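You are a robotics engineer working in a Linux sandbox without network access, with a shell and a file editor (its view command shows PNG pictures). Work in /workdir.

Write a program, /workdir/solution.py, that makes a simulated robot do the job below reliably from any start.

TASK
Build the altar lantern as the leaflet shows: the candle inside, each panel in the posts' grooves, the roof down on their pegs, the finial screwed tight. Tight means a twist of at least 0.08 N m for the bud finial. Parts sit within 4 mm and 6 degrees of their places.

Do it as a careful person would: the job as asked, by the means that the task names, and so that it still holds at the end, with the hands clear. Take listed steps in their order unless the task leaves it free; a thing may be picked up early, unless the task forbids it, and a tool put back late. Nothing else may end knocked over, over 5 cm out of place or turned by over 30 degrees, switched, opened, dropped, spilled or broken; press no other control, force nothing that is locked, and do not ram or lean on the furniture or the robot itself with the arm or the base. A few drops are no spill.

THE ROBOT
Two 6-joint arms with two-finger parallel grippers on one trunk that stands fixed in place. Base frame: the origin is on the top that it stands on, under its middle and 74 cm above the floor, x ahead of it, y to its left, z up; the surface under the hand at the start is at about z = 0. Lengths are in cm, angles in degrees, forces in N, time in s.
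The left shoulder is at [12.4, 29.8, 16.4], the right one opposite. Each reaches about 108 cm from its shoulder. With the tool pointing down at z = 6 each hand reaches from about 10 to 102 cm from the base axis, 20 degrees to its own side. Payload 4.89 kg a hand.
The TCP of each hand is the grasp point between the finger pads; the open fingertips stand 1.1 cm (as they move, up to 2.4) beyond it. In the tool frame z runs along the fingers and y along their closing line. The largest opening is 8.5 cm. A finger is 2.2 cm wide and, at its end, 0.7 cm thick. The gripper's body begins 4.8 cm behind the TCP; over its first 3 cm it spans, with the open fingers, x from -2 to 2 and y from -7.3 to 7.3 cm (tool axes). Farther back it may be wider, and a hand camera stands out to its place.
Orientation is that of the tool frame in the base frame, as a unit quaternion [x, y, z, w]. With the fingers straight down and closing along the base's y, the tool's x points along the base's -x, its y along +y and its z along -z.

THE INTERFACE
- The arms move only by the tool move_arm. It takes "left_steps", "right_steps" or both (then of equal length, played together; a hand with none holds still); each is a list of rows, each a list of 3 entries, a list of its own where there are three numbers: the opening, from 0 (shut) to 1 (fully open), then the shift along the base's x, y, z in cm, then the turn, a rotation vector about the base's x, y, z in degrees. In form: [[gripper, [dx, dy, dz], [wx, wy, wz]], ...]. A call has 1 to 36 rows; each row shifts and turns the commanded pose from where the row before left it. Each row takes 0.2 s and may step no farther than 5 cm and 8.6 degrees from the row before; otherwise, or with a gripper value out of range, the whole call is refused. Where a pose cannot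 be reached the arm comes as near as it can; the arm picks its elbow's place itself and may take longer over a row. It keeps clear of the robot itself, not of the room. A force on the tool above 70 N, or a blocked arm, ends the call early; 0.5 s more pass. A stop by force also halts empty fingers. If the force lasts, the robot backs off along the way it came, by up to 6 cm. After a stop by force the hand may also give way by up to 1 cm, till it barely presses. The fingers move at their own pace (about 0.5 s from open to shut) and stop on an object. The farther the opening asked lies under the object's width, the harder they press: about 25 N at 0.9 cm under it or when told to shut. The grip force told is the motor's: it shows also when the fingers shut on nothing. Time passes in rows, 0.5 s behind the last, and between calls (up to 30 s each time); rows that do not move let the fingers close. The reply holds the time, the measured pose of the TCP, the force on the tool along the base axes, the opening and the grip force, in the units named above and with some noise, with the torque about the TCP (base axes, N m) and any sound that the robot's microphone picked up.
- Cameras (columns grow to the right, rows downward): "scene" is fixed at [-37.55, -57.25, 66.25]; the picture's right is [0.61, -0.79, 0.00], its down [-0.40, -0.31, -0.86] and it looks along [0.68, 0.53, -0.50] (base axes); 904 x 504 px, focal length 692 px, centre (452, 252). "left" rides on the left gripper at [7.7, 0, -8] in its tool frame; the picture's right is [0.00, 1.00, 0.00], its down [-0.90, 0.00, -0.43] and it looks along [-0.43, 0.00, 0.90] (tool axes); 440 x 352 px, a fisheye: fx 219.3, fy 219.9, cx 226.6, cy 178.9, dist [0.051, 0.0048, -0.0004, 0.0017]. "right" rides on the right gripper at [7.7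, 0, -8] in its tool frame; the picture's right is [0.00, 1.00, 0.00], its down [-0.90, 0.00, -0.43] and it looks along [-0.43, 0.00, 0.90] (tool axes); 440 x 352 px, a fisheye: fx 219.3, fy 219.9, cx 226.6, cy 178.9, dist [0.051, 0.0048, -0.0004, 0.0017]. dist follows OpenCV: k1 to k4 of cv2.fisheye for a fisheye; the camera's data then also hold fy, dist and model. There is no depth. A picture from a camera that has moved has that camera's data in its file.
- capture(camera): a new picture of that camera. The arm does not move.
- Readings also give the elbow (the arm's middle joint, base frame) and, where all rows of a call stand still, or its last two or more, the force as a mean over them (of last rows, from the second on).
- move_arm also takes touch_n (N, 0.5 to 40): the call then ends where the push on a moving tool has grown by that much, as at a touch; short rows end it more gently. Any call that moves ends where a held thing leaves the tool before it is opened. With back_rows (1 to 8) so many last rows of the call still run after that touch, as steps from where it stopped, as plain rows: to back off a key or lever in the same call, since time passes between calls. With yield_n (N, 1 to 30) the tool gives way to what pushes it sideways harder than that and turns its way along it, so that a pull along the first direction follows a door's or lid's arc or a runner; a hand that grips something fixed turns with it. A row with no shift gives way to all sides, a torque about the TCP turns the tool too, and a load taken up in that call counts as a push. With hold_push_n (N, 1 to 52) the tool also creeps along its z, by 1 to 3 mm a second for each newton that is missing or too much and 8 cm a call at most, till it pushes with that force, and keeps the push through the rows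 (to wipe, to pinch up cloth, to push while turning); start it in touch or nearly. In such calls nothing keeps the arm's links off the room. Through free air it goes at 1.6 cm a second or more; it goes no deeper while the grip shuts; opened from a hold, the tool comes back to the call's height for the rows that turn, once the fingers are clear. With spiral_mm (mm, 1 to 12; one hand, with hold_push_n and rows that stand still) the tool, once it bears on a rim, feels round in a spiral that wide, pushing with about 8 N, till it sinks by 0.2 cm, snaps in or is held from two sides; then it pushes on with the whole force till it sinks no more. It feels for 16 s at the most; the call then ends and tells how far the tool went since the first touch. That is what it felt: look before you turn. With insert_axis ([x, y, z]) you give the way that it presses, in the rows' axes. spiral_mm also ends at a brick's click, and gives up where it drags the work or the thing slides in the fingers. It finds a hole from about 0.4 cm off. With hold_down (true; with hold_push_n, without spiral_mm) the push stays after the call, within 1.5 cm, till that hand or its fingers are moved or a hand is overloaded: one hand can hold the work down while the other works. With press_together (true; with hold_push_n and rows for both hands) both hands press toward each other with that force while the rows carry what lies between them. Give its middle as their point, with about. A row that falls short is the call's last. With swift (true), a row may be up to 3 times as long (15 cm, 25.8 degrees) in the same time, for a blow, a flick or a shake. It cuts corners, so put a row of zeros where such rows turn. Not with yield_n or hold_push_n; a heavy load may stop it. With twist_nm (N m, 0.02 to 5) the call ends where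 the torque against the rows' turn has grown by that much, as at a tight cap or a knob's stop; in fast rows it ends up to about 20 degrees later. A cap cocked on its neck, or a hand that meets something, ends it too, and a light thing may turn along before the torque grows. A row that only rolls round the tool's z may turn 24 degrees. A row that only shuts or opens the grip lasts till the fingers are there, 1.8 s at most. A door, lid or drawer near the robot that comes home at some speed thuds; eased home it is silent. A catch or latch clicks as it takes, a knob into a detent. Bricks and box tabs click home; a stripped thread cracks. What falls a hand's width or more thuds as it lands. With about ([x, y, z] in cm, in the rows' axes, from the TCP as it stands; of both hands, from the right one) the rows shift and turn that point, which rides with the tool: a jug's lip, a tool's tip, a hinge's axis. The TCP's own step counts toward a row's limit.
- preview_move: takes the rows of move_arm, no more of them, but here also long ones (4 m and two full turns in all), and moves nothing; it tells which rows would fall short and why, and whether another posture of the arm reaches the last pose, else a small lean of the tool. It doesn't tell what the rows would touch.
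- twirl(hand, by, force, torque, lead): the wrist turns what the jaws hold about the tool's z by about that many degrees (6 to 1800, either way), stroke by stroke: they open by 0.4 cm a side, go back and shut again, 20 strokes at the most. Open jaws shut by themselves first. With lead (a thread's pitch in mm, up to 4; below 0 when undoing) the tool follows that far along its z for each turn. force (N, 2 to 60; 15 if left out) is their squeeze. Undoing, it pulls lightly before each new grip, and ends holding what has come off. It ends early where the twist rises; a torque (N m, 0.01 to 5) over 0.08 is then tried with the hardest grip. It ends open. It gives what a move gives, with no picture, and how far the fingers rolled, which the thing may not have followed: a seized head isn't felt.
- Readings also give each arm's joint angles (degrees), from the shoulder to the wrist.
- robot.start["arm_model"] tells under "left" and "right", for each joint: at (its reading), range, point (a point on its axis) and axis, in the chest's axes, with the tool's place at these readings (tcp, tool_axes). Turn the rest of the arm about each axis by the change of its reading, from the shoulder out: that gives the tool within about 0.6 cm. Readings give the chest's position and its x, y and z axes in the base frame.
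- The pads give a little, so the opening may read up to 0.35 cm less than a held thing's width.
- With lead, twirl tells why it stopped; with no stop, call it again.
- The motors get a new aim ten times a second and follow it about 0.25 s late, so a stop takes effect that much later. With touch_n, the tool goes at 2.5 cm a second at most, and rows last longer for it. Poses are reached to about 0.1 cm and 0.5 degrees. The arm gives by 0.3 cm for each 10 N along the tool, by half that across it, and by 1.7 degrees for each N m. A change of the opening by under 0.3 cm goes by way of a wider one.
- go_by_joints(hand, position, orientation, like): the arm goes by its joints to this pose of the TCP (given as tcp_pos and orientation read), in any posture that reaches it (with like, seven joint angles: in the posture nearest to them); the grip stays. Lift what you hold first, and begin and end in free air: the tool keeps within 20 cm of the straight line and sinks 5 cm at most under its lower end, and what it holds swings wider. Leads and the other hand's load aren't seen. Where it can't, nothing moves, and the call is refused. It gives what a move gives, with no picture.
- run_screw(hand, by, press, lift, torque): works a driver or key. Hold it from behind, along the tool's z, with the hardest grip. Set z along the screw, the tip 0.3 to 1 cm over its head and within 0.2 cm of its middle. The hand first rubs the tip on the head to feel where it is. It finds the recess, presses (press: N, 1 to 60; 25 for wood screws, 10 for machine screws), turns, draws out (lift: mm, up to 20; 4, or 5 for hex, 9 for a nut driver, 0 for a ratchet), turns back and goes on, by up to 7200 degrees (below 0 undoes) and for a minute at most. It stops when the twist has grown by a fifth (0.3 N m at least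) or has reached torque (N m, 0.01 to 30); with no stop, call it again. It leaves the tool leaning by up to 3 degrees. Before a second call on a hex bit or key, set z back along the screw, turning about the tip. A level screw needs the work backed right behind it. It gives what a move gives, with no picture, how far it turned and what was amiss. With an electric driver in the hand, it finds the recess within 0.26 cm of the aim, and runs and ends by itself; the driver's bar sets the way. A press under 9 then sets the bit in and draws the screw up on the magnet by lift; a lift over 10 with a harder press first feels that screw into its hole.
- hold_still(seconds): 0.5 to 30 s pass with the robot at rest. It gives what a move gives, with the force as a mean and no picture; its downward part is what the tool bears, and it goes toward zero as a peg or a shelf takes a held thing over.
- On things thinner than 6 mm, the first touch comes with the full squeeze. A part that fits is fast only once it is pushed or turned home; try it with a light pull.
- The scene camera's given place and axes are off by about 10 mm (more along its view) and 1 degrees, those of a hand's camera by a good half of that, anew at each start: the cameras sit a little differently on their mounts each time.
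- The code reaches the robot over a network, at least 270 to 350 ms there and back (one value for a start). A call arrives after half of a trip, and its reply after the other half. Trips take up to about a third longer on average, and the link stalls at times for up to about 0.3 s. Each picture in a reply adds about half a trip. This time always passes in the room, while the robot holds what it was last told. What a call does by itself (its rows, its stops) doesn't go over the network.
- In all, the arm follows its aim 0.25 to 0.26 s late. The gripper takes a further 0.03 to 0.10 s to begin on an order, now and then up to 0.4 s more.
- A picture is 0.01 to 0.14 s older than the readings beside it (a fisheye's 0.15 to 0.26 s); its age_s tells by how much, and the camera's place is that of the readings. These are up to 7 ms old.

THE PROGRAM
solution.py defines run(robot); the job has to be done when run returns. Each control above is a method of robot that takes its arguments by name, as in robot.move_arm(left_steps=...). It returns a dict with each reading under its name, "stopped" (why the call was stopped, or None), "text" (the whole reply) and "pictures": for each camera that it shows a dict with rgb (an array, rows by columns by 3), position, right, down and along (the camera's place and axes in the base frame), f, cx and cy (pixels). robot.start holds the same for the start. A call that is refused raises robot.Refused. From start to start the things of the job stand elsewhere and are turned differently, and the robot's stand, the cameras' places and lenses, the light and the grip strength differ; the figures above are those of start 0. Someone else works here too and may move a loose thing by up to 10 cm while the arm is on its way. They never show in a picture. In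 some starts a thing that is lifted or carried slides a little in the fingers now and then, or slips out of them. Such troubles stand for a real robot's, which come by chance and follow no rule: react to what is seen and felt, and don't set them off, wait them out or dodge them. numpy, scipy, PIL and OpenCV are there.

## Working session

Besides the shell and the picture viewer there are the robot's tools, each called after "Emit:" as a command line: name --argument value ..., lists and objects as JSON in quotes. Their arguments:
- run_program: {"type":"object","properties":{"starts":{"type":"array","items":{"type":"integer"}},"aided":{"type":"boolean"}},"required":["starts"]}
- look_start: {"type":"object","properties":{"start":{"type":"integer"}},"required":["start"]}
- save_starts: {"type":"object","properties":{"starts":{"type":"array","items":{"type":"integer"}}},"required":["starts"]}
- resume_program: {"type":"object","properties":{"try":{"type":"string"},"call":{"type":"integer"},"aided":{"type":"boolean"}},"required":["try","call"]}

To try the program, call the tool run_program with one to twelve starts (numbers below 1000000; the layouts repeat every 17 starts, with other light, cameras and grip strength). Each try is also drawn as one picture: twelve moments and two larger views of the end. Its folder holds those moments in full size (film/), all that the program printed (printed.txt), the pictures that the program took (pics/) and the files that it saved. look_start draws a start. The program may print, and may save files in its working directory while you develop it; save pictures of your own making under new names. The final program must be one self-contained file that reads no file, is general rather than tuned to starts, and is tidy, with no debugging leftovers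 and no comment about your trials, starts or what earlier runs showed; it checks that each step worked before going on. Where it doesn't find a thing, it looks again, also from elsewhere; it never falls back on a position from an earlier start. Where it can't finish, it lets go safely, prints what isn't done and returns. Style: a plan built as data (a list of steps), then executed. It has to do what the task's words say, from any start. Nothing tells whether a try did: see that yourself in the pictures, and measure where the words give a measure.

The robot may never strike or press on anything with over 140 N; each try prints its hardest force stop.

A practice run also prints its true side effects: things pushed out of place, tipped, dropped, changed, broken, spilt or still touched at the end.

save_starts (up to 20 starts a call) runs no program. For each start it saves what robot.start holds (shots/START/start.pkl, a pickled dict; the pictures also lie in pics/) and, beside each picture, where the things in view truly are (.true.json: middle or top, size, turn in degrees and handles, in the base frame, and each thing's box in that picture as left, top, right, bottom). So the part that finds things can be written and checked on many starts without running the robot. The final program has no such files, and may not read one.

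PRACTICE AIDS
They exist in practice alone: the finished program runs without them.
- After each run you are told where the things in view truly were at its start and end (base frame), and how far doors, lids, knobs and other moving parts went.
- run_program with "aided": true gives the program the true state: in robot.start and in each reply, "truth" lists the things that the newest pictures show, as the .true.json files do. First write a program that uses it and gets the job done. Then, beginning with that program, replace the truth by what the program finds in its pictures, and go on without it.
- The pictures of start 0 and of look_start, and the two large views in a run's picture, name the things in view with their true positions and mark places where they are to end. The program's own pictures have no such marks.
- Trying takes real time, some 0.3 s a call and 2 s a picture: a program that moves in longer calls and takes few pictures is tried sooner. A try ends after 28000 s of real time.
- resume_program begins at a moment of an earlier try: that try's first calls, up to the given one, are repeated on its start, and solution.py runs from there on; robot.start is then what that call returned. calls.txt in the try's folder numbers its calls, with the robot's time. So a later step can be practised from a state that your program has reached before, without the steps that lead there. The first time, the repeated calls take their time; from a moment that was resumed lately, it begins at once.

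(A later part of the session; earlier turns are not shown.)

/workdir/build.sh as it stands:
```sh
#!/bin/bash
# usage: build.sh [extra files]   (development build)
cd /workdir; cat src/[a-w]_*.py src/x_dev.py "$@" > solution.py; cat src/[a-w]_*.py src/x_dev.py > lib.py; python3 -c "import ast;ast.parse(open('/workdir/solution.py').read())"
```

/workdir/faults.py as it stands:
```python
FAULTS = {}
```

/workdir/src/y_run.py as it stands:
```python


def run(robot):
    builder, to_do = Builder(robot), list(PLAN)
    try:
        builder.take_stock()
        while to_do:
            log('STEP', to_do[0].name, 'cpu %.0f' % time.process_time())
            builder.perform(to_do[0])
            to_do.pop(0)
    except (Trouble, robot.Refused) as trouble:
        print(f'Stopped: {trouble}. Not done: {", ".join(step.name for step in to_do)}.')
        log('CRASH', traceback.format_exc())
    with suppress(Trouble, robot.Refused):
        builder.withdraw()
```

Emit:
run_program --starts '[322,323,324,325,326,327,328,329,330,331,332,333]'

```text
start 322: the program ran to its end; ended at 1328 s after 622 calls; force stops 0; side effects: none; picture: runs/030_start322/film.png
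truly, at the start (base frame, cm): lantern base middle [35.1, 8.2, 2.0], turned 102.0 degrees; battery candle middle [20.9, -24.6, 3.1], turned 76.0 degrees; lantern post middle [12.7, 23.8, 7.0], turned 1.0 degrees; pierced panel middle [41.2, 44.8, 5.4], turned -3.0 degrees; lantern post middle [17.2, 23.9, 7.0], turned 2.0 degrees; pierced panel middle [41.0, 41.8, 5.4], turned -3.0 degrees; lantern post middle [12.7, 19.3, 7.0], turned 1.0 degrees; pierced panel middle [40.9, 38.8, 5.4], turned -3.0 degrees; lantern post middle [17.3, 19.4, 7.0], turned 1.0 degrees; pierced panel middle [40.7, 35.8, 5.4], turned -3.0 degrees; lantern post middle [12.8, 14.8, 7.0], turned 1.0 degrees; pierced panel middle [40.6, 32.8, 5.4], turned -3.0 degrees; lantern post middle [17.4, 14.9, 7.0], turned 1.0 degrees; pierced panel middle [40.5, 29.8, 5.4], turned -3.0 degrees; lantern roof middle [37.5, -16.1, 3.2], turned -120.0 degrees; bud finial middle [8.4, -4.7, 2.1], turned -91.0 degrees
truly, at the end (base frame, cm): lantern base middle [35.2, 8.2, 2.0], turned 102.0 degrees; lantern post middle [36.6, 1.8, 7.8], turned -78.0 degrees; pierced panel middle [33.5, 2.8, 8.2], turned -17.0 degrees; pierced panel middle [29.6, 7.1, 8.2], turned -78.0 degrees; lantern post middle [30.3, 3.8, 7.8], turned -138.0 degrees; lantern post middle [28.9, 10.3, 7.8], turned 162.0 degrees; lantern roof middle [35.2, 8.2, 16.5], turned -78.0 degrees; bud finial middle [35.2, 8.2, 20.6], turned -47.0 degrees; lantern leaflet middle [62.1, 7.3, 13.3], turned -91.0 degrees; post block middle [15.0, 19.4, 1.2], turned -89.0 degrees
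roof: the roof slid in the fingers

start 323: the program ran to its end; ended at 1380 s after 667 calls; force stops 0; side effects: none; picture: runs/030_start323/film.png
truly, at the start (base frame, cm): lantern base middle [14.9, -9.1, 2.0], turned -95.0 degrees; battery candle middle [10.8, 10.6, 3.1], turned -156.0 degrees; lantern post middle [17.9, 18.2, 7.0], turned 0.0 degrees; pierced panel middle [32.4, 29.3, 5.4], turned 2.0 degrees; lantern post middle [22.5, 18.2, 7.0], turned 0.0 degrees; pierced panel middle [32.5, 26.3, 5.4], turned 2.0 degrees; lantern post middle [17.9, 13.7, 7.0], turned 0.0 degrees; pierced panel middle [32.7, 23.3, 5.4], turned 2.0 degrees; lantern post middle [22.5, 13.7, 7.0], turned 0.0 degrees; pierced panel middle [32.8, 20.3, 5.4], turned 2.0 degrees; lantern post middle [17.9, 9.2, 7.0], turned 0.0 degrees; pierced panel middle [32.9, 17.3, 5.4], turned 2.0 degrees; lantern post middle [22.5, 9.2, 7.0], turned 0.0 degrees; pierced panel middle [33.0, 14.3, 5.4], turned 2.0 degrees; lantern roof middle [27.1, -31.6, 3.2], turned -78.0 degrees; bud finial middle [32.6, -4.1, 2.1], turned 143.0 degrees
truly, at the end (base frame, cm): lantern base middle [14.9, -9.1, 2.0], turned -94.0 degrees; lantern post middle [14.4, -15.7, 7.8], turned -94.0 degrees; pierced panel middle [11.7, -13.9, 8.2], turned -34.0 degrees; pierced panel middle [9.1, -8.6, 8.2], turned -94.0 degrees; lantern post middle [8.9, -12.0, 7.8], turned -154.0 degrees; lantern post middle [9.4, -5.4, 7.8], turned 146.0 degrees; lantern roof middle [14.9, -9.1, 16.5], turned -94.0 degrees; bud finial middle [14.9, -9.1, 20.6], turned 140.0 degrees; post block middle [20.3, 13.5, 1.2], turned -90.0 degrees
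panel 1: it slipped out of the fingers

start 324: the program ran to its end; ended at 1200 s after 550 calls; force stops 0; side effects: none; picture: runs/030_start324/film.png
truly, at the start (base frame, cm): lantern base middle [30.3, -14.9, 2.0], turned -180.0 degrees; battery candle middle [12.6, -24.7, 3.1], turned -28.0 degrees; lantern post middle [7.7, 16.8, 7.0], turned 13.0 degrees; pierced panel middle [31.7, 25.5, 5.4], turned -12.0 degrees; lantern post middle [12.2, 17.9, 7.0], turned 13.0 degrees; pierced panel middle [31.1, 22.5, 5.4], turned -12.0 degrees; lantern post middle [8.8, 12.4, 7.0], turned 13.0 degrees; pierced panel middle [30.4, 19.6, 5.4], turned -12.0 degrees; lantern post middle [13.2, 13.5, 7.0], turned 13.0 degrees; pierced panel middle [29.8, 16.7, 5.4], turned -12.0 degrees; lantern post middle [9.8, 8.1, 7.0], turned 13.0 degrees; pierced panel middle [29.2, 13.7, 5.4], turned -12.0 degrees; lantern post middle [14.3, 9.1, 7.0], turned 13.0 degrees; pierced panel middle [28.6, 10.8, 5.4], turned -12.0 degrees; lantern roof middle [31.0, -34.6, 3.2], turned 90.0 degrees; bud finial middle [26.9, 1.0, 2.1], turned -39.0 degrees
truly, at the end (base frame, cm): lantern base middle [30.4, -15.0, 2.0], turned -180.0 degrees; lantern post middle [27.1, -9.3, 7.8], turned 120.0 degrees; pierced panel middle [25.5, -17.9, 8.2], turned -60.0 degrees; lantern post middle [27.1, -20.7, 7.8], turned -120.0 degrees; pierced panel middle [25.4, -12.2, 8.2], turned -119.0 degrees; lantern post middle [23.8, -15.0, 7.8], turned -180.0 degrees; lantern roof middle [30.4, -15.0, 16.5], turned 121.0 degrees; bud finial middle [30.4, -15.0, 20.6], turned -37.0 degrees; lantern leaflet middle [54.0, 1.3, 13.3], turned -84.0 degrees

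start 325: the program ran to its end; ended at 1377 s after 634 calls; force stops 0; side effects: none; picture: runs/030_start325/film.png
truly, at the start (base frame, cm): lantern base middle [19.9, 5.3, 2.0], turned 147.0 degrees; battery candle middle [14.4, -11.6, 3.1], turned -33.0 degrees; lantern post middle [14.6, 30.4, 7.0], turned -5.0 degrees; pierced panel middle [37.5, 27.0, 5.4], turned 1.0 degrees; lantern post middle [19.1, 30.0, 7.0], turned -5.0 degrees; pierced panel middle [37.5, 24.0, 5.4], turned 1.0 degrees; lantern post middle [14.2, 25.9, 7.0], turned -5.0 degrees; pierced panel middle [37.5, 21.0, 5.4], turned 1.0 degrees; lantern post middle [18.7, 25.5, 7.0], turned -5.0 degrees; pierced panel middle [37.5, 18.0, 5.4], turned 1.0 degrees; lantern post middle [13.7, 21.4, 7.0], turned -6.0 degrees; pierced panel middle [37.6, 15.0, 5.4], turned 1.0 degrees; lantern post middle [18.3, 21.0, 7.0], turned -5.0 degrees; pierced panel middle [37.6, 12.0, 5.4], turned 1.0 degrees; lantern roof middle [30.3, -23.7, 3.2], turned 175.0 degrees; bud finial middle [37.3, -7.8, 2.1], turned -20.0 degrees
truly, at the end (base frame, cm): lantern base middle [19.9, 5.4, 2.0], turned 147.0 degrees; battery candle middle [19.9, 5.3, 6.3], turned -4.0 degrees; pierced panel middle [22.6, 0.3, 8.2], turned 28.0 degrees; pierced panel middle [16.8, 0.5, 8.2], turned -32.0 degrees; lantern post middle [25.8, 8.4, 7.8], turned 27.0 degrees; pierced panel middle [14.2, 5.6, 8.2], turned 88.0 degrees; lantern post middle [14.0, 2.3, 7.8], turned -153.0 degrees; pierced panel middle [17.3, 10.5, 8.2], turned -152.0 degrees; lantern post middle [25.5, 1.8, 7.8], turned -33.0 degrees; pierced panel middle [23.0, 10.2, 8.2], turned -32.0 degrees; lantern post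 middle [14.3, 8.9, 7.8], turned 147.0 degrees; pierced panel middle [25.6, 5.2, 8.2], turned 88.0 degrees; lantern roof middle [19.9, 5.3, 16.5], turned -152.0 degrees; bud finial middle [19.9, 5.3, 20.6], turned 9.0 degrees; post block middle [16.4, 25.7, 1.2], turned -96.0 degrees; panel block middle [37.4, 19.4, 1.1], turned -90.0 degrees
panel 3: it slipped out of the fingers

start 326: the program ran to its end; ended at 1195 s after 567 calls; force stops 0; side effects: none; picture: runs/030_start326/film.png
truly, at the start (base frame, cm): lantern base middle [37.2, 2.0, 2.0], turned -92.0 degrees; battery candle middle [21.3, 5.9, 3.1], turned -15.0 degrees; lantern post middle [13.9, 24.2, 7.0], turned 16.0 degrees; pierced panel middle [29.6, 29.4, 5.4], turned 23.0 degrees; lantern post middle [18.4, 25.5, 7.0], turned 16.0 degrees; pierced panel middle [30.8, 26.6, 5.4], turned 23.0 degrees; lantern post middle [15.2, 19.9, 7.0], turned 16.0 degrees; pierced panel middle [32.0, 23.8, 5.4], turned 23.0 degrees; lantern post middle [19.6, 21.2, 7.0], turned 16.0 degrees; pierced panel middle [33.2, 21.1, 5.4], turned 23.0 degrees; lantern post middle [16.5, 15.5, 7.0], turned 16.0 degrees; pierced panel middle [34.4, 18.3, 5.4], turned 23.0 degrees; lantern post middle [20.9, 16.8, 7.0], turned 16.0 degrees; pierced panel middle [35.6, 15.6, 5.4], turned 23.0 degrees; lantern roof middle [34.9, -30.3, 3.2], turned -154.0 degrees; bud finial middle [20.4, -10.7, 2.1], turned 87.0 degrees
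truly, at the end (base frame, cm): lantern base middle [37.2, 2.1, 2.0], turned -92.0 degrees; battery candle middle [37.3, 2.1, 6.3], turned -48.0 degrees; pierced panel middle [39.9, -3.0, 8.2], turned 28.0 degrees; lantern post middle [37.0, -4.6, 7.8], turned -92.0 degrees; pierced panel middle [34.1, -2.8, 8.2], turned -33.0 degrees; lantern post middle [43.1, 5.2, 7.8], turned 28.0 degrees; pierced panel middle [31.5, 2.3, 8.2], turned 88.0 degrees; lantern post middle [31.4, -1.0, 7.8], turned -152.0 degrees; pierced panel middle [34.6, 7.1, 8.2], turned 28.0 degrees; lantern post middle [42.8, -1.5, 7.8], turned -32.0 degrees; pierced panel middle [40.3, 6.9, 8.2], turned -32.0 degrees; lantern post middle [31.6, 5.6, 7.8], turned 148.0 degrees; pierced panel middle [43.0, 1.8, 8.2], turned 88.0 degrees; lantern roof middle [37.3, 2.1, 16.5], turned -92.0 degrees; bud finial middle [37.3, 2.1, 20.6], turned 85.0 degrees; lantern leaflet middle [60.8, 11.1, 13.3], turned -89.0 degrees

start 327: the program ran to its end; ended at 1285 s after 601 calls; force stops 0; side effects: none; picture: runs/030_start327/film.png
truly, at the start (base frame, cm): lantern base middle [38.0, -1.2, 2.0], turned 1.0 degrees; battery candle middle [24.5, -11.0, 3.1], turned -25.0 degrees; lantern post middle [20.3, 20.7, 7.0], turned 14.0 degrees; pierced panel middle [39.2, 34.8, 5.4], turned 0.0 degrees; lantern post middle [24.8, 21.8, 7.0], turned 14.0 degrees; pierced panel middle [39.2, 31.8, 5.4], turned 0.0 degrees; lantern post middle [21.4, 16.3, 7.0], turned 14.0 degrees; pierced panel middle [39.2, 28.8, 5.4], turned 0.0 degrees; lantern post middle [25.9, 17.4, 7.0], turned 14.0 degrees; pierced panel middle [39.1, 25.8, 5.4], turned 0.0 degrees; lantern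 post middle [22.5, 12.0, 7.0], turned 14.0 degrees; pierced panel middle [39.1, 22.8, 5.4], turned 0.0 degrees; lantern post middle [27.0, 13.1, 7.0], turned 14.0 degrees; pierced panel middle [39.1, 19.8, 5.4], turned 0.0 degrees; lantern roof middle [39.6, -23.7, 3.2], turned -86.0 degrees; bud finial middle [22.9, -26.6, 2.1], turned -91.0 degrees
truly, at the end (base frame, cm): lantern base middle [38.0, -1.2, 2.0], turned 1.0 degrees; lantern post middle [34.6, 4.5, 7.8], turned 121.0 degrees; lantern post middle [41.3, -6.9, 7.8], turned -59.0 degrees; pierced panel middle [38.0, -6.9, 8.2], turned 1.0 degrees; pierced panel middle [33.0, -4.1, 8.2], turned -59.0 degrees; lantern post middle [34.7, -7.0, 7.8], turned -119.0 degrees; pierced panel middle [32.9, 1.6, 8.2], turned -119.0 degrees; lantern post middle [31.4, -1.3, 7.8], turned -179.0 degrees; lantern roof middle [37.9, -1.2, 16.5], turned -59.0 degrees; bud finial middle [37.9, -1.2, 20.6], turned -59.0 degrees; lantern leaflet middle [58.8, 13.1, 13.3], turned -92.0 degrees; post block middle [23.5, 17.0, 1.2], turned -76.0 degrees
roof: it slipped out of the fingers

start 328: the program ran to its end; ended at 1234 s after 597 calls; force stops 0; side effects: none; picture: runs/030_start328/film.png
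truly, at the start (base frame, cm): lantern base middle [23.0, 8.7, 2.0], turned -179.0 degrees; battery candle middle [5.6, -22.2, 3.1], turned -159.0 degrees; lantern post middle [23.5, 35.0, 7.0], turned 0.0 degrees; pierced panel middle [38.4, 29.2, 5.4], turned 0.0 degrees; lantern post middle [28.1, 35.0, 7.0], turned 0.0 degrees; pierced panel middle [38.4, 26.2, 5.4], turned 0.0 degrees; lantern post middle [23.5, 30.5, 7.0], turned 0.0 degrees; pierced panel middle [38.4, 23.2, 5.4], turned 0.0 degrees; lantern post middle [28.1, 30.5, 7.0], turned 0.0 degrees; pierced panel middle [38.4, 20.2, 5.4], turned 0.0 degrees; lantern post middle [23.5, 26.0, 7.0], turned 0.0 degrees; pierced panel middle [38.4, 17.2, 5.4], turned 0.0 degrees; lantern post middle [28.1, 26.0, 7.0], turned 0.0 degrees; pierced panel middle [38.4, 14.2, 5.4], turned 0.0 degrees; lantern roof middle [30.2, -16.0, 3.2], turned -36.0 degrees; bud finial middle [29.1, -32.7, 2.1], turned 146.0 degrees
truly, at the end (base frame, cm): lantern base middle [23.0, 8.7, 2.0], turned -179.0 degrees; battery candle middle [23.1, 8.6, 6.3], turned -129.0 degrees; pierced panel middle [28.0, 5.9, 8.2], turned 61.0 degrees; lantern post middle [26.4, 3.0, 7.8], turned -59.0 degrees; pierced panel middle [23.0, 2.9, 8.2], turned 1.0 degrees; lantern post middle [26.2, 14.4, 7.8], turned 61.0 degrees; pierced panel middle [18.0, 5.8, 8.2], turned 121.0 degrees; lantern post middle [19.8, 2.9, 7.8], turned -119.0 degrees; pierced panel middle [18.0, 11.5, 8.2], turned 61.0 degrees; lantern post middle [29.6, 8.8, 7.8], turned 1.0 degrees; pierced panel middle [22.9, 14.4, 8.2], turned 1.0 degrees; lantern post middle [16.4, 8.6, 7.8], turned -179.0 degrees; pierced panel middle [27.9, 11.6, 8.2], turned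 -59.0 degrees; lantern roof middle [22.9, 8.7, 16.5], turned 1.0 degrees; bud finial middle [22.9, 8.7, 20.6], turned -153.0 degrees; panel block middle [38.4, 22.1, 1.1], turned -90.0 degrees

start 329: the program ran to its end; ended at 1324 s after 611 calls; force stops 0; side effects: none; picture: runs/030_start329/film.png
truly, at the start (base frame, cm): lantern base middle [19.9, -6.9, 2.0], turned -177.0 degrees; battery candle middle [19.7, -36.9, 3.1], turned 171.0 degrees; lantern post middle [18.7, 23.8, 7.0], turned -7.0 degrees; pierced panel middle [33.4, 26.7, 5.4], turned -7.0 degrees; lantern post middle [23.3, 23.2, 7.0], turned -7.0 degrees; pierced panel middle [33.0, 23.7, 5.4], turned -7.0 degrees; lantern post middle [18.2, 19.3, 7.0], turned -7.0 degrees; pierced panel middle [32.7, 20.8, 5.4], turned -7.0 degrees; lantern post middle [22.8, 18.8, 7.0], turned -7.0 degrees; pierced panel middle [32.3, 17.8, 5.4], turned -7.0 degrees; lantern post middle [17.7, 14.8, 7.0], turned -7.0 degrees; pierced panel middle [32.0, 14.8, 5.4], turned -7.0 degrees; lantern post middle [22.3, 14.3, 7.0], turned -7.0 degrees; pierced panel middle [31.6, 11.8, 5.4], turned -7.0 degrees; lantern roof middle [32.5, -29.1, 3.2], turned -85.0 degrees; bud finial middle [4.8, -20.0, 2.1], turned -156.0 degrees
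truly, at the end (base frame, cm): lantern base middle [19.9, -6.9, 2.0], turned -177.0 degrees; battery candle middle [19.9, -7.0, 6.3], turned -152.0 degrees; lantern post middle [16.3, -1.4, 7.8], turned 124.0 degrees; pierced panel middle [33.4, 26.8, 5.4], turned -6.0 degrees; lantern post middle [23.5, -12.4, 7.8], turned -55.0 degrees; pierced panel middle [33.1, 23.8, 5.4], turned -6.0 degrees; lantern post middle [22.8, -1.0, 7.8], turned 63.0 degrees; pierced panel middle [32.7, 20.8, 5.4], turned -7.0 degrees; lantern post middle [16.9, -12.8, 7.8], turned -115.0 degrees; pierced panel middle [32.4, 18.0, 5.4], turned -7.0 degrees; lantern post middle [26.5, -6.5, 7.8], turned 4.0 degrees; pierced panel middle [30.7, 16.7, 7.0], turned 2.0 degrees; lantern post middle [13.3, -7.3, 7.8], turned -176.0 degrees; pierced panel middle [24.6, -3.8, 8.2], turned -57.0 degrees; lantern roof middle [32.5, -29.1, 3.2], turned -85.0 degrees; bud finial middle [4.8, -20.0, 2.1], turned -156.0 degrees
panel 2: it slipped out of the fingers
panel 2: the panel is not to be found
panel 2: the panel is not to be found
panel 2: the panel is not to be found
panel 2: the panel is not to be found
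Stopped: panel 2 failed 5 times. Not done: panel 2, panel 3, panel 4, panel 5, panel 6, roof, finial on its stud, finial tight.

start 330: the program ran to its end; ended at 1267 s after 603 calls; force stops 0; side effects: none; picture: runs/030_start330/film.png
truly, at the start (base frame, cm): lantern base middle [28.0, -2.4, 2.0], turned -90.0 degrees; battery candle middle [14.7, -5.3, 3.1], turned -162.0 degrees; lantern post middle [18.4, 20.1, 7.0], turned 12.0 degrees; pierced panel middle [35.4, 25.1, 5.4], turned -6.0 degrees; lantern post middle [22.9, 21.0, 7.0], turned 12.0 degrees; pierced panel middle [35.1, 22.1, 5.4], turned -6.0 degrees; lantern post middle [19.3, 15.7, 7.0], turned 12.0 degrees; pierced panel middle [34.8, 19.1, 5.4], turned -6.0 degrees; lantern post middle [23.8, 16.6, 7.0], turned 12.0 degrees; pierced panel middle [34.5, 16.1, 5.4], turned -6.0 degrees; lantern post middle [20.2, 11.2, 7.0], turned 12.0 degrees; pierced panel middle [34.2, 13.1, 5.4], turned -6.0 degrees; lantern post middle [24.7, 12.2, 7.0], turned 12.0 degrees; pierced panel middle [33.9, 10.2, 5.4], turned -6.0 degrees; lantern roof middle [31.9, -31.6, 3.2], turned -73.0 degrees; bud finial middle [16.1, -20.5, 2.1], turned -35.0 degrees
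truly, at the end (base frame, cm): lantern base middle [28.0, -2.4, 2.0], turned -90.0 degrees; lantern post middle [27.9, -9.0, 7.8], turned -91.0 degrees; pierced panel middle [25.0, -7.3, 8.2], turned -31.0 degrees; pierced panel middle [22.2, -2.3, 8.2], turned -91.0 degrees; lantern post middle [22.2, -5.7, 7.8], turned -150.0 degrees; lantern post middle [22.3, 0.9, 7.8], turned 149.0 degrees; lantern roof middle [28.0, -2.4, 16.5], turned -31.0 degrees; bud finial middle [28.0, -2.4, 20.6], turned 0.0 degrees; lantern leaflet middle [56.5, -11.6, 13.3], turned -90.0 degrees; post block middle [21.4, 16.1, 1.2], turned -78.0 degrees; panel block middle [34.7, 17.8, 1.1], turned -95.0 degrees
finial on its stud: it slipped out of the fingers

start 331: the program ran to its end; ended at 1202 s after 574 calls; force stops 0; side effects: none; picture: runs/030_start331/film.png
truly, at the start (base frame, cm): lantern base middle [29.1, 1.2, 2.0], turned -166.0 degrees; battery candle middle [29.2, -39.0, 3.1], turned -85.0 degrees; lantern post middle [26.3, 28.1, 7.0], turned -36.0 degrees; pierced panel middle [39.9, 29.9, 5.4], turned 21.0 degrees; lantern post middle [30.0, 25.4, 7.0], turned -36.0 degrees; pierced panel middle [41.0, 27.1, 5.4], turned 21.0 degrees; lantern post middle [23.7, 24.5, 7.0], turned -36.0 degrees; pierced panel middle [42.0, 24.3, 5.4], turned 21.0 degrees; lantern post middle [27.4, 21.8, 7.0], turned -36.0 degrees; pierced panel middle [43.1, 21.5, 5.4], turned 21.0 degrees; lantern post middle [21.0, 20.8, 7.0], turned -36.0 degrees; pierced panel middle [44.2, 18.7, 5.4], turned 21.0 degrees; lantern post middle [24.8, 18.1, 7.0], turned -36.0 degrees; pierced panel middle [45.3, 15.9, 5.4], turned 21.0 degrees; lantern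 roof middle [32.0, -21.2, 3.2], turned -104.0 degrees; bud finial middle [11.9, -29.0, 2.1], turned -20.0 degrees
truly, at the end (base frame, cm): lantern base middle [29.2, 1.2, 2.0], turned -166.0 degrees; lantern post middle [24.6, 5.9, 7.8], turned 134.0 degrees; lantern post middle [33.7, -3.6, 7.8], turned -47.0 degrees; pierced panel middle [30.5, -4.4, 8.2], turned 14.0 degrees; pierced panel middle [25.0, -2.8, 8.2], turned -46.0 degrees; lantern post middle [27.3, -5.2, 7.8], turned -106.0 degrees; pierced panel middle [23.7, 2.8, 8.2], turned -106.0 degrees; lantern post middle [22.7, -0.4, 7.8], turned -166.0 degrees; lantern roof middle [29.1, 1.2, 16.5], turned -106.0 degrees; bud finial middle [29.1, 1.2, 20.6], turned 24.0 degrees; lantern leaflet middle [57.9, -11.9, 13.3], turned -91.0 degrees; post block middle [25.3, 23.2, 1.2], turned -126.0 degrees

start 332: the program ran to its end; ended at 1183 s after 555 calls; force stops 0; side effects: none; picture: runs/030_start332/film.png
truly, at the start (base frame, cm): lantern base middle [39.0, -0.4, 2.0], turned 28.0 degrees; battery candle middle [16.8, -33.5, 3.1], turned 93.0 degrees; lantern post middle [18.3, 17.8, 7.0], turned -36.0 degrees; pierced panel middle [42.2, 31.9, 5.4], turned -4.0 degrees; lantern post middle [22.1, 15.1, 7.0], turned -36.0 degrees; pierced panel middle [41.9, 28.9, 5.4], turned -4.0 degrees; lantern post middle [15.7, 14.1, 7.0], turned -36.0 degrees; pierced panel middle [41.7, 25.9, 5.4], turned -4.0 degrees; lantern post middle [19.4, 11.4, 7.0], turned -36.0 degrees; pierced panel middle [41.5, 22.9, 5.4], turned -4.0 degrees; lantern post middle [13.1, 10.5, 7.0], turned -36.0 degrees; pierced panel middle [41.3, 20.0, 5.4], turned -4.0 degrees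; lantern post middle [16.8, 7.8, 7.0], turned -36.0 degrees; pierced panel middle [41.1, 17.0, 5.4], turned -4.0 degrees; lantern roof middle [37.8, -30.3, 3.2], turned -67.0 degrees; bud finial middle [15.9, -26.6, 2.1], turned -127.0 degrees
truly, at the end (base frame, cm): lantern base middle [39.0, -0.4, 2.0], turned 28.0 degrees; lantern post middle [38.8, -7.0, 7.8], turned -92.0 degrees; pierced panel middle [35.9, -5.2, 8.2], turned -32.0 degrees; pierced panel middle [33.3, -0.1, 8.2], turned -93.0 degrees; lantern post middle [33.2, -3.5, 7.8], turned -152.0 degrees; lantern post middle [33.4, 3.1, 7.8], turned 148.0 degrees; lantern roof middle [39.0, -0.4, 16.5], turned -32.0 degrees; bud finial middle [39.0, -0.4, 20.6], turned -100.0 degrees; lantern leaflet middle [61.9, -1.0, 13.3], turned -90.0 degrees

start 333: the program ran to its end; ended at 1269 s after 595 calls; force stops 0; side effects: none; picture: runs/030_start333/film.png
truly, at the start (base frame, cm): lantern base middle [37.6, -2.6, 2.0], turned -72.0 degrees; battery candle middle [23.0, -4.1, 3.1], turned 59.0 degrees; lantern post middle [12.4, 16.9, 7.0], turned 17.0 degrees; pierced panel middle [39.1, 28.2, 5.4], turned -26.0 degrees; lantern post middle [16.8, 18.2, 7.0], turned 17.0 degrees; pierced panel middle [37.8, 25.5, 5.4], turned -26.0 degrees; lantern post middle [13.7, 12.6, 7.0], turned 17.0 degrees; pierced panel middle [36.4, 22.9, 5.4], turned -26.0 degrees; lantern post middle [18.1, 13.9, 7.0], turned 17.0 degrees; pierced panel middle [35.1, 20.2, 5.4], turned -26.0 degrees; lantern post middle [15.0, 8.3, 7.0], turned 17.0 degrees; pierced panel middle [33.7, 17.5, 5.4], turned -26.0 degrees; lantern post middle [19.4, 9.6, 7.0], turned 17.0 degrees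; pierced panel middle [32.4, 14.8, 5.4], turned -26.0 degrees; lantern roof middle [34.6, -31.2, 3.2], turned -146.0 degrees; bud finial middle [16.2, -28.5, 2.1], turned 110.0 degrees
truly, at the end (base frame, cm): lantern base middle [37.6, -2.5, 2.0], turned -73.0 degrees; lantern post middle [35.6, 3.8, 7.8], turned 107.0 degrees; lantern post middle [39.5, -8.8, 7.8], turned -73.0 degrees; pierced panel middle [36.3, -8.1, 8.2], turned -12.0 degrees; pierced panel middle [32.1, -4.3, 8.2], turned -72.0 degrees; lantern post middle [33.1, -7.4, 7.8], turned -132.0 degrees; pierced panel middle [33.4, 1.4, 8.2], turned -132.0 degrees; lantern post middle [31.1, -1.1, 7.8], turned 168.0 degrees; lantern roof middle [37.6, -2.5, 16.5], turned -133.0 degrees; bud finial middle [37.6, -2.5, 20.6], turned 128.0 degrees; lantern leaflet middle [60.7, -2.9, 13.3], turned -89.0 degrees; panel block middle [35.9, 21.6, 1.1], turned -117.0 degrees
```

View /workdir/runs/030_start329/film.png

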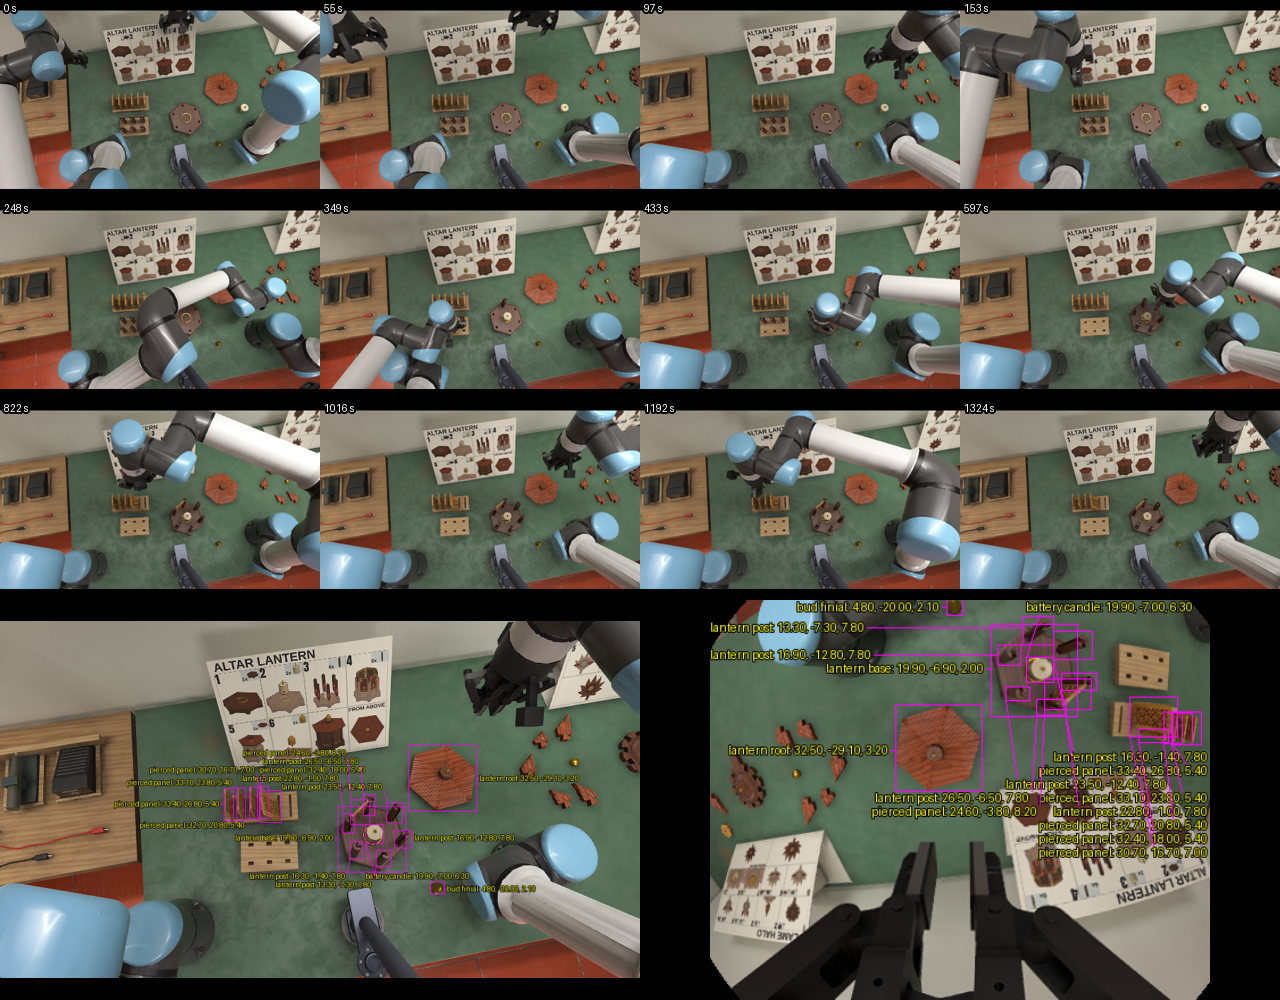

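```bash
cd /workdir; cp solution.py final_030.py; ./build.sh src/y_run.py src/z_dev.py; for s in 323 325 327 329 330; do echo == $s; ls runs/030_start$s | head -8 | tr '\n' ' '; grep -n -i -B3 "left the tool" runs/030_start$s/calls.txt | cut -c1-260; done; head -5 runs/030_start329/calls.txt
```

```text
== 323
calls.txt film film.png pics printed.txt solution.py == 325
calls.txt film film.png pics printed.txt solution.py == 327
calls.txt film film.png pics printed.txt solution.py == 329
calls.txt film film.png pics printed.txt solution.py == 330
calls.txt film film.png pics printed.txt solution.py 1 1.8 s move_arm
2 6.5 s move_arm
3 6.9 s capture
4 11.1 s move_arm
5 11.5 s capture
```

Emit:
run_program --starts '[323,325,329,330,322]' --aided true

```text
start 323: the program ran to its end; ended at 1217 s after 589 calls; force stops 0; side effects: none; picture: runs/031_start323/film.png
truly, at the start (base frame, cm): lantern base middle [14.9, -9.1, 2.0], turned -95.0 degrees; battery candle middle [10.8, 10.6, 3.1], turned -156.0 degrees; lantern post middle [17.9, 18.2, 7.0], turned 0.0 degrees; pierced panel middle [32.4, 29.3, 5.4], turned 2.0 degrees; lantern post middle [22.5, 18.2, 7.0], turned 0.0 degrees; pierced panel middle [32.5, 26.3, 5.4], turned 2.0 degrees; lantern post middle [17.9, 13.7, 7.0], turned 0.0 degrees; pierced panel middle [32.7, 23.3, 5.4], turned 2.0 degrees; lantern post middle [22.5, 13.7, 7.0], turned 0.0 degrees; pierced panel middle [32.8, 20.3, 5.4], turned 2.0 degrees; lantern post middle [17.9, 9.2, 7.0], turned 0.0 degrees; pierced panel middle [32.9, 17.3, 5.4], turned 2.0 degrees; lantern post middle [22.5, 9.2, 7.0], turned 0.0 degrees; pierced panel middle [33.0, 14.3, 5.4], turned 2.0 degrees; lantern roof middle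 [27.1, -31.6, 3.2], turned -78.0 degrees; bud finial middle [32.6, -4.1, 2.1], turned 143.0 degrees
truly, at the end (base frame, cm): lantern base middle [15.1, -9.1, 2.0], turned -95.0 degrees; lantern post middle [14.5, -15.7, 7.8], turned -95.0 degrees; pierced panel middle [11.8, -13.8, 8.2], turned -34.0 degrees; pierced panel middle [9.4, -8.6, 8.2], turned -94.0 degrees; lantern post middle [9.1, -11.9, 7.8], turned -155.0 degrees; lantern post middle [9.6, -5.3, 7.8], turned 146.0 degrees; lantern roof middle [15.1, -9.1, 16.5], turned -95.0 degrees; bud finial middle [15.1, -9.1, 20.6], turned 140.0 degrees; post block middle [20.1, 13.9, 1.2], turned -90.0 degrees

start 325: the program ran to its end; ended at 1228 s after 579 calls; force stops 0; side effects: none; picture: runs/031_start325/film.png
truly, at the start (base frame, cm): lantern base middle [19.9, 5.3, 2.0], turned 147.0 degrees; battery candle middle [14.4, -11.6, 3.1], turned -33.0 degrees; lantern post middle [14.6, 30.4, 7.0], turned -5.0 degrees; pierced panel middle [37.5, 27.0, 5.4], turned 1.0 degrees; lantern post middle [19.1, 30.0, 7.0], turned -5.0 degrees; pierced panel middle [37.5, 24.0, 5.4], turned 1.0 degrees; lantern post middle [14.2, 25.9, 7.0], turned -5.0 degrees; pierced panel middle [37.5, 21.0, 5.4], turned 1.0 degrees; lantern post middle [18.7, 25.5, 7.0], turned -5.0 degrees; pierced panel middle [37.5, 18.0, 5.4], turned 1.0 degrees; lantern post middle [13.7, 21.4, 7.0], turned -6.0 degrees; pierced panel middle [37.6, 15.0, 5.4], turned 1.0 degrees; lantern post middle [18.3, 21.0, 7.0], turned -5.0 degrees; pierced panel middle [37.6, 12.0, 5.4], turned 1.0 degrees; lantern roof middle [30.3, -23.7, 3.2], turned 175.0 degrees; bud finial middle [37.3, -7.8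, 2.1], turned -20.0 degrees
truly, at the end (base frame, cm): lantern base middle [20.0, 5.4, 2.0], turned 147.0 degrees; battery candle middle [20.0, 5.4, 6.3], turned -5.0 degrees; pierced panel middle [22.6, 0.3, 8.2], turned 27.0 degrees; pierced panel middle [16.9, 0.5, 8.2], turned -33.0 degrees; lantern post middle [25.8, 8.4, 7.8], turned 27.0 degrees; pierced panel middle [14.2, 5.6, 8.2], turned 88.0 degrees; lantern post middle [14.1, 2.3, 7.8], turned -152.0 degrees; pierced panel middle [17.3, 10.5, 8.2], turned 28.0 degrees; lantern post middle [25.5, 1.8, 7.8], turned -33.0 degrees; pierced panel middle [23.0, 10.2, 8.2], turned -32.0 degrees; lantern post middle [14.4, 8.9, 7.8], turned 147.0 degrees; pierced panel middle [25.7, 5.1, 8.2], turned 88.0 degrees; lantern roof middle [20.0, 5.4, 16.5], turned -153.0 degrees; bud finial middle [20.0, 5.4, 20.6], turned 8.0 degrees; post block middle [16.6, 25.7, 1.2], turned -95.0 degrees; panel block middle [37.6, 19.6, 1.1], turned -89.0 degrees

start 329: the program ran to its end; ended at 1220 s after 562 calls; force stops 0; side effects: none; picture: runs/031_start329/film.png
truly, at the start (base frame, cm): lantern base middle [19.9, -6.9, 2.0], turned -177.0 degrees; battery candle middle [19.7, -36.9, 3.1], turned 171.0 degrees; lantern post middle [18.7, 23.8, 7.0], turned -7.0 degrees; pierced panel middle [33.4, 26.7, 5.4], turned -7.0 degrees; lantern post middle [23.3, 23.2, 7.0], turned -7.0 degrees; pierced panel middle [33.0, 23.7, 5.4], turned -7.0 degrees; lantern post middle [18.2, 19.3, 7.0], turned -7.0 degrees; pierced panel middle [32.7, 20.8, 5.4], turned -7.0 degrees; lantern post middle [22.8, 18.8, 7.0], turned -7.0 degrees; pierced panel middle [32.3, 17.8, 5.4], turned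 -7.0 degrees; lantern post middle [17.7, 14.8, 7.0], turned -7.0 degrees; pierced panel middle [32.0, 14.8, 5.4], turned -7.0 degrees; lantern post middle [22.3, 14.3, 7.0], turned -7.0 degrees; pierced panel middle [31.6, 11.8, 5.4], turned -7.0 degrees; lantern roof middle [32.5, -29.1, 3.2], turned -85.0 degrees; bud finial middle [4.8, -20.0, 2.1], turned -156.0 degrees
truly, at the end (base frame, cm): lantern base middle [19.9, -7.0, 2.0], turned -177.0 degrees; lantern post middle [16.3, -1.5, 7.8], turned 123.0 degrees; lantern post middle [23.5, -12.6, 7.8], turned -57.0 degrees; pierced panel middle [20.2, -12.7, 8.2], turned 3.0 degrees; pierced panel middle [15.1, -10.1, 8.2], turned -57.0 degrees; lantern post middle [16.9, -12.9, 7.8], turned -117.0 degrees; pierced panel middle [14.8, -4.5, 8.2], turned 64.0 degrees; lantern post middle [13.3, -7.4, 7.8], turned -177.0 degrees; lantern roof middle [19.9, -7.0, 16.5], turned -57.0 degrees; bud finial middle [19.9, -7.0, 20.6], turned -123.0 degrees

start 330: the program ran to its end; ended at 1195 s after 584 calls; force stops 0; side effects: none; picture: runs/031_start330/film.png
truly, at the start (base frame, cm): lantern base middle [28.0, -2.4, 2.0], turned -90.0 degrees; battery candle middle [14.7, -5.3, 3.1], turned -162.0 degrees; lantern post middle [18.4, 20.1, 7.0], turned 12.0 degrees; pierced panel middle [35.4, 25.1, 5.4], turned -6.0 degrees; lantern post middle [22.9, 21.0, 7.0], turned 12.0 degrees; pierced panel middle [35.1, 22.1, 5.4], turned -6.0 degrees; lantern post middle [19.3, 15.7, 7.0], turned 12.0 degrees; pierced panel middle [34.8, 19.1, 5.4], turned -6.0 degrees; lantern post middle [23.8, 16.6, 7.0], turned 12.0 degrees; pierced panel middle [34.5, 16.1, 5.4],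 turned -6.0 degrees; lantern post middle [20.2, 11.2, 7.0], turned 12.0 degrees; pierced panel middle [34.2, 13.1, 5.4], turned -6.0 degrees; lantern post middle [24.7, 12.2, 7.0], turned 12.0 degrees; pierced panel middle [33.9, 10.2, 5.4], turned -6.0 degrees; lantern roof middle [31.9, -31.6, 3.2], turned -73.0 degrees; bud finial middle [16.1, -20.5, 2.1], turned -35.0 degrees
truly, at the end (base frame, cm): lantern base middle [27.9, -2.5, 2.0], turned -90.0 degrees; lantern post middle [27.9, -9.1, 7.8], turned -90.0 degrees; pierced panel middle [25.0, -7.4, 8.2], turned -30.0 degrees; pierced panel middle [22.2, -2.4, 8.2], turned -90.0 degrees; lantern post middle [22.2, -5.7, 7.8], turned -151.0 degrees; lantern post middle [22.2, 0.9, 7.8], turned 150.0 degrees; lantern roof middle [28.0, -2.5, 16.5], turned -31.0 degrees; bud finial middle [28.0, -2.5, 20.6], turned -4.0 degrees; lantern leaflet middle [56.5, -11.6, 13.3], turned -90.0 degrees; post block middle [21.3, 16.1, 1.2], turned -78.0 degrees; panel block middle [34.7, 17.7, 1.1], turned -95.0 degrees

start 322: the program ran to its end; ended at 1222 s after 581 calls; force stops 0; side effects: none; picture: runs/031_start322/film.png
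truly, at the start (base frame, cm): lantern base middle [35.1, 8.2, 2.0], turned 102.0 degrees; battery candle middle [20.9, -24.6, 3.1], turned 76.0 degrees; lantern post middle [12.7, 23.8, 7.0], turned 1.0 degrees; pierced panel middle [41.2, 44.8, 5.4], turned -3.0 degrees; lantern post middle [17.2, 23.9, 7.0], turned 2.0 degrees; pierced panel middle [41.0, 41.8, 5.4], turned -3.0 degrees; lantern post middle [12.7, 19.3, 7.0], turned 1.0 degrees; pierced panel middle [40.9, 38.8, 5.4], turned -3.0 degrees; lantern post middle [17.3, 19.4, 7.0], turned 1.0 degrees; pierced panel middle [40.7, 35.8, 5.4], turned -3.0 degrees; lantern post middle [12.8, 14.8, 7.0], turned 1.0 degrees; pierced panel middle [40.6, 32.8, 5.4], turned -3.0 degrees; lantern post middle [17.4, 14.9, 7.0], turned 1.0 degrees; pierced panel middle [40.5, 29.8, 5.4], turned -3.0 degrees; lantern roof middle [37.5, -16.1, 3.2], turned -120.0 degrees; bud finial middle [8.4, -4.7, 2.1], turned -91.0 degrees
truly, at the end (base frame, cm): lantern base middle [35.2, 8.2, 2.0], turned 101.0 degrees; lantern post middle [36.4, 1.7, 7.8], turned -79.0 degrees; pierced panel middle [33.3, 2.8, 8.2], turned -19.0 degrees; pierced panel middle [29.5, 7.1, 8.2], turned -79.0 degrees; lantern post middle [30.2, 3.9, 7.8], turned -139.0 degrees; lantern post middle [28.9, 10.3, 7.8], turned 161.0 degrees; lantern roof middle [35.1, 8.2, 16.5], turned -79.0 degrees; bud finial middle [35.1, 8.2, 20.6], turned -48.0 degrees; lantern leaflet middle [62.1, 7.3, 13.3], turned -91.0 degrees; post block middle [15.1, 19.4, 1.2], turned -89.0 degrees
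```

Emit:
run_program --starts '[323,325,329,330]'

```text
start 323: the program ran to its end; ended at 1268 s after 606 calls; force stops 0; side effects: none; picture: runs/032_start323/film.png
truly, at the start (base frame, cm): lantern base middle [14.9, -9.1, 2.0], turned -95.0 degrees; battery candle middle [10.8, 10.6, 3.1], turned -156.0 degrees; lantern post middle [17.9, 18.2, 7.0], turned 0.0 degrees; pierced panel middle [32.4, 29.3, 5.4], turned 2.0 degrees; lantern post middle [22.5, 18.2, 7.0], turned 0.0 degrees; pierced panel middle [32.5, 26.3, 5.4], turned 2.0 degrees; lantern post middle [17.9, 13.7, 7.0], turned 0.0 degrees; pierced panel middle [32.7, 23.3, 5.4], turned 2.0 degrees; lantern post middle [22.5, 13.7, 7.0], turned 0.0 degrees; pierced panel middle [32.8, 20.3, 5.4], turned 2.0 degrees; lantern post middle [17.9, 9.2, 7.0], turned 0.0 degrees; pierced panel middle [32.9, 17.3, 5.4], turned 2.0 degrees; lantern post middle [22.5, 9.2, 7.0], turned 0.0 degrees; pierced panel middle [33.0, 14.3, 5.4], turned 2.0 degrees; lantern roof middle [27.1, -31.6, 3.2], turned -78.0 degrees; bud finial middle [32.6, -4.1, 2.1], turned 143.0 degrees
truly, at the end (base frame, cm): lantern base middle [15.0, -9.2, 2.0], turned -95.0 degrees; lantern post middle [14.4, -15.8, 7.8], turned -94.0 degrees; pierced panel middle [11.7, -13.9, 8.2], turned -34.0 degrees; pierced panel middle [9.2, -8.8, 8.2], turned -94.0 degrees; lantern post middle [9.0, -12.0, 7.8], turned -154.0 degrees; lantern post middle [9.5, -5.4, 7.8], turned 146.0 degrees; lantern roof middle [15.0, -9.1, 16.5], turned -94.0 degrees; bud finial middle [15.0, -9.1, 20.6], turned 140.0 degrees; post block middle [20.1, 13.7, 1.2], turned -90.0 degrees

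start 325: the program ran to its end; ended at 1206 s after 555 calls; force stops 0; side effects: none; picture: runs/032_start325/film.png
truly, at the start (base frame, cm): lantern base middle [19.9, 5.3, 2.0], turned 147.0 degrees; battery candle middle [14.4, -11.6, 3.1], turned -33.0 degrees; lantern post middle [14.6, 30.4, 7.0], turned -5.0 degrees; pierced panel middle [37.5, 27.0, 5.4], turned 1.0 degrees; lantern post middle [19.1, 30.0, 7.0], turned -5.0 degrees; pierced panel middle [37.5, 24.0, 5.4], turned 1.0 degrees; lantern post middle [14.2, 25.9, 7.0], turned -5.0 degrees; pierced panel middle [37.5, 21.0, 5.4], turned 1.0 degrees; lantern post middle [18.7, 25.5, 7.0], turned -5.0 degrees; pierced panel middle [37.5, 18.0, 5.4], turned 1.0 degrees; lantern post middle [13.7, 21.4, 7.0], turned -6.0 degrees; pierced panel middle [37.6, 15.0, 5.4], turned 1.0 degrees; lantern post middle [18.3, 21.0, 7.0], turned -5.0 degrees; pierced panel middle [37.6, 12.0, 5.4], turned 1.0 degrees; lantern roof middle [30.3, -23.7, 3.2], turned 175.0 degrees; bud finial middle [37.3, -7.8, 2.1], turned -20.0 degrees
truly, at the end (base frame, cm): lantern base middle [19.9, 5.4, 2.0], turned 147.0 degrees; battery candle middle [20.0, 5.4, 6.3], turned -4.0 degrees; pierced panel middle [22.5, 0.2, 8.2], turned 27.0 degrees; pierced panel middle [16.8, 0.6, 8.2], turned -33.0 degrees; lantern post middle [25.8, 8.4, 7.8], turned 27.0 degrees; pierced panel middle [14.2, 5.7, 8.2], turned 87.0 degrees; lantern post middle [14.1, 2.3, 7.8], turned -153.0 degrees; pierced panel middle [17.3, 10.5, 8.2], turned 27.0 degrees; lantern post middle [25.5, 1.8, 7.8], turned -33.0 degrees; pierced panel middle [23.0, 10.2, 8.2], turned -33.0 degrees; lantern post middle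 [14.4, 8.9, 7.8], turned 147.0 degrees; pierced panel middle [25.7, 5.1, 8.2], turned 87.0 degrees; lantern roof middle [19.9, 5.4, 16.5], turned -153.0 degrees; bud finial middle [19.9, 5.4, 20.6], turned 8.0 degrees; post block middle [16.4, 25.7, 1.2], turned -95.0 degrees; panel block middle [37.5, 19.5, 1.1], turned -89.0 degrees

start 329: the program ran to its end; ended at 1249 s after 571 calls; force stops 0; side effects: none; picture: runs/032_start329/film.png
truly, at the start (base frame, cm): lantern base middle [19.9, -6.9, 2.0], turned -177.0 degrees; battery candle middle [19.7, -36.9, 3.1], turned 171.0 degrees; lantern post middle [18.7, 23.8, 7.0], turned -7.0 degrees; pierced panel middle [33.4, 26.7, 5.4], turned -7.0 degrees; lantern post middle [23.3, 23.2, 7.0], turned -7.0 degrees; pierced panel middle [33.0, 23.7, 5.4], turned -7.0 degrees; lantern post middle [18.2, 19.3, 7.0], turned -7.0 degrees; pierced panel middle [32.7, 20.8, 5.4], turned -7.0 degrees; lantern post middle [22.8, 18.8, 7.0], turned -7.0 degrees; pierced panel middle [32.3, 17.8, 5.4], turned -7.0 degrees; lantern post middle [17.7, 14.8, 7.0], turned -7.0 degrees; pierced panel middle [32.0, 14.8, 5.4], turned -7.0 degrees; lantern post middle [22.3, 14.3, 7.0], turned -7.0 degrees; pierced panel middle [31.6, 11.8, 5.4], turned -7.0 degrees; lantern roof middle [32.5, -29.1, 3.2], turned -85.0 degrees; bud finial middle [4.8, -20.0, 2.1], turned -156.0 degrees
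truly, at the end (base frame, cm): lantern base middle [19.9, -6.9, 2.0], turned -177.0 degrees; lantern post middle [16.2, -1.4, 7.8], turned 123.0 degrees; lantern post middle [23.5, -12.4, 7.8], turned -56.0 degrees; pierced panel middle [20.3, -12.6, 8.2], turned 4.0 degrees; pierced panel middle [15.1, -10.1, 8.2], turned -56.0 degrees; lantern post middle [16.9, -12.8, 7.8], turned -117.0 degrees; pierced panel middle [14.8, -4.4, 8.2], turned 64.0 degrees; lantern post middle [13.3, -7.3, 7.8], turned -176.0 degrees; lantern roof middle [19.9, -6.9, 16.5], turned -56.0 degrees; bud finial middle [19.9, -6.9, 20.6], turned -121.0 degrees

start 330: the program ran to its end; ended at 1191 s after 569 calls; force stops 0; side effects: none; picture: runs/032_start330/film.png
truly, at the start (base frame, cm): lantern base middle [28.0, -2.4, 2.0], turned -90.0 degrees; battery candle middle [14.7, -5.3, 3.1], turned -162.0 degrees; lantern post middle [18.4, 20.1, 7.0], turned 12.0 degrees; pierced panel middle [35.4, 25.1, 5.4], turned -6.0 degrees; lantern post middle [22.9, 21.0, 7.0], turned 12.0 degrees; pierced panel middle [35.1, 22.1, 5.4], turned -6.0 degrees; lantern post middle [19.3, 15.7, 7.0], turned 12.0 degrees; pierced panel middle [34.8, 19.1, 5.4], turned -6.0 degrees; lantern post middle [23.8, 16.6, 7.0], turned 12.0 degrees; pierced panel middle [34.5, 16.1, 5.4], turned -6.0 degrees; lantern post middle [20.2, 11.2, 7.0], turned 12.0 degrees; pierced panel middle [34.2, 13.1, 5.4], turned -6.0 degrees; lantern post middle [24.7, 12.2, 7.0], turned 12.0 degrees; pierced panel middle [33.9, 10.2, 5.4], turned -6.0 degrees; lantern roof middle [31.9, -31.6, 3.2], turned -73.0 degrees; bud finial middle [16.1, -20.5, 2.1], turned -35.0 degrees
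truly, at the end (base frame, cm): lantern base middle [28.0, -2.4, 2.0], turned -91.0 degrees; lantern post middle [27.9, -9.0, 7.8], turned -91.0 degrees; pierced panel middle [25.0, -7.3, 8.2], turned -31.0 degrees; pierced panel middle [22.3, -2.3, 8.2], turned -91.0 degrees; lantern post middle [22.2, -5.6, 7.8], turned -151.0 degrees; lantern post middle [22.3, 1.0, 7.8], turned 149.0 degrees; lantern roof middle [27.9, -2.4, 16.5], turned -31.0 degrees; bud finial middle [27.9, -2.4, 20.6], turned -1.0 degrees; lantern leaflet middle [56.5, -11.6, 13.3], turned -90.0 degrees; post block middle [21.6, 16.2, 1.2], turned -78.0 degrees; panel block middle [34.7, 17.7, 1.1], turned -96.0 degrees
```

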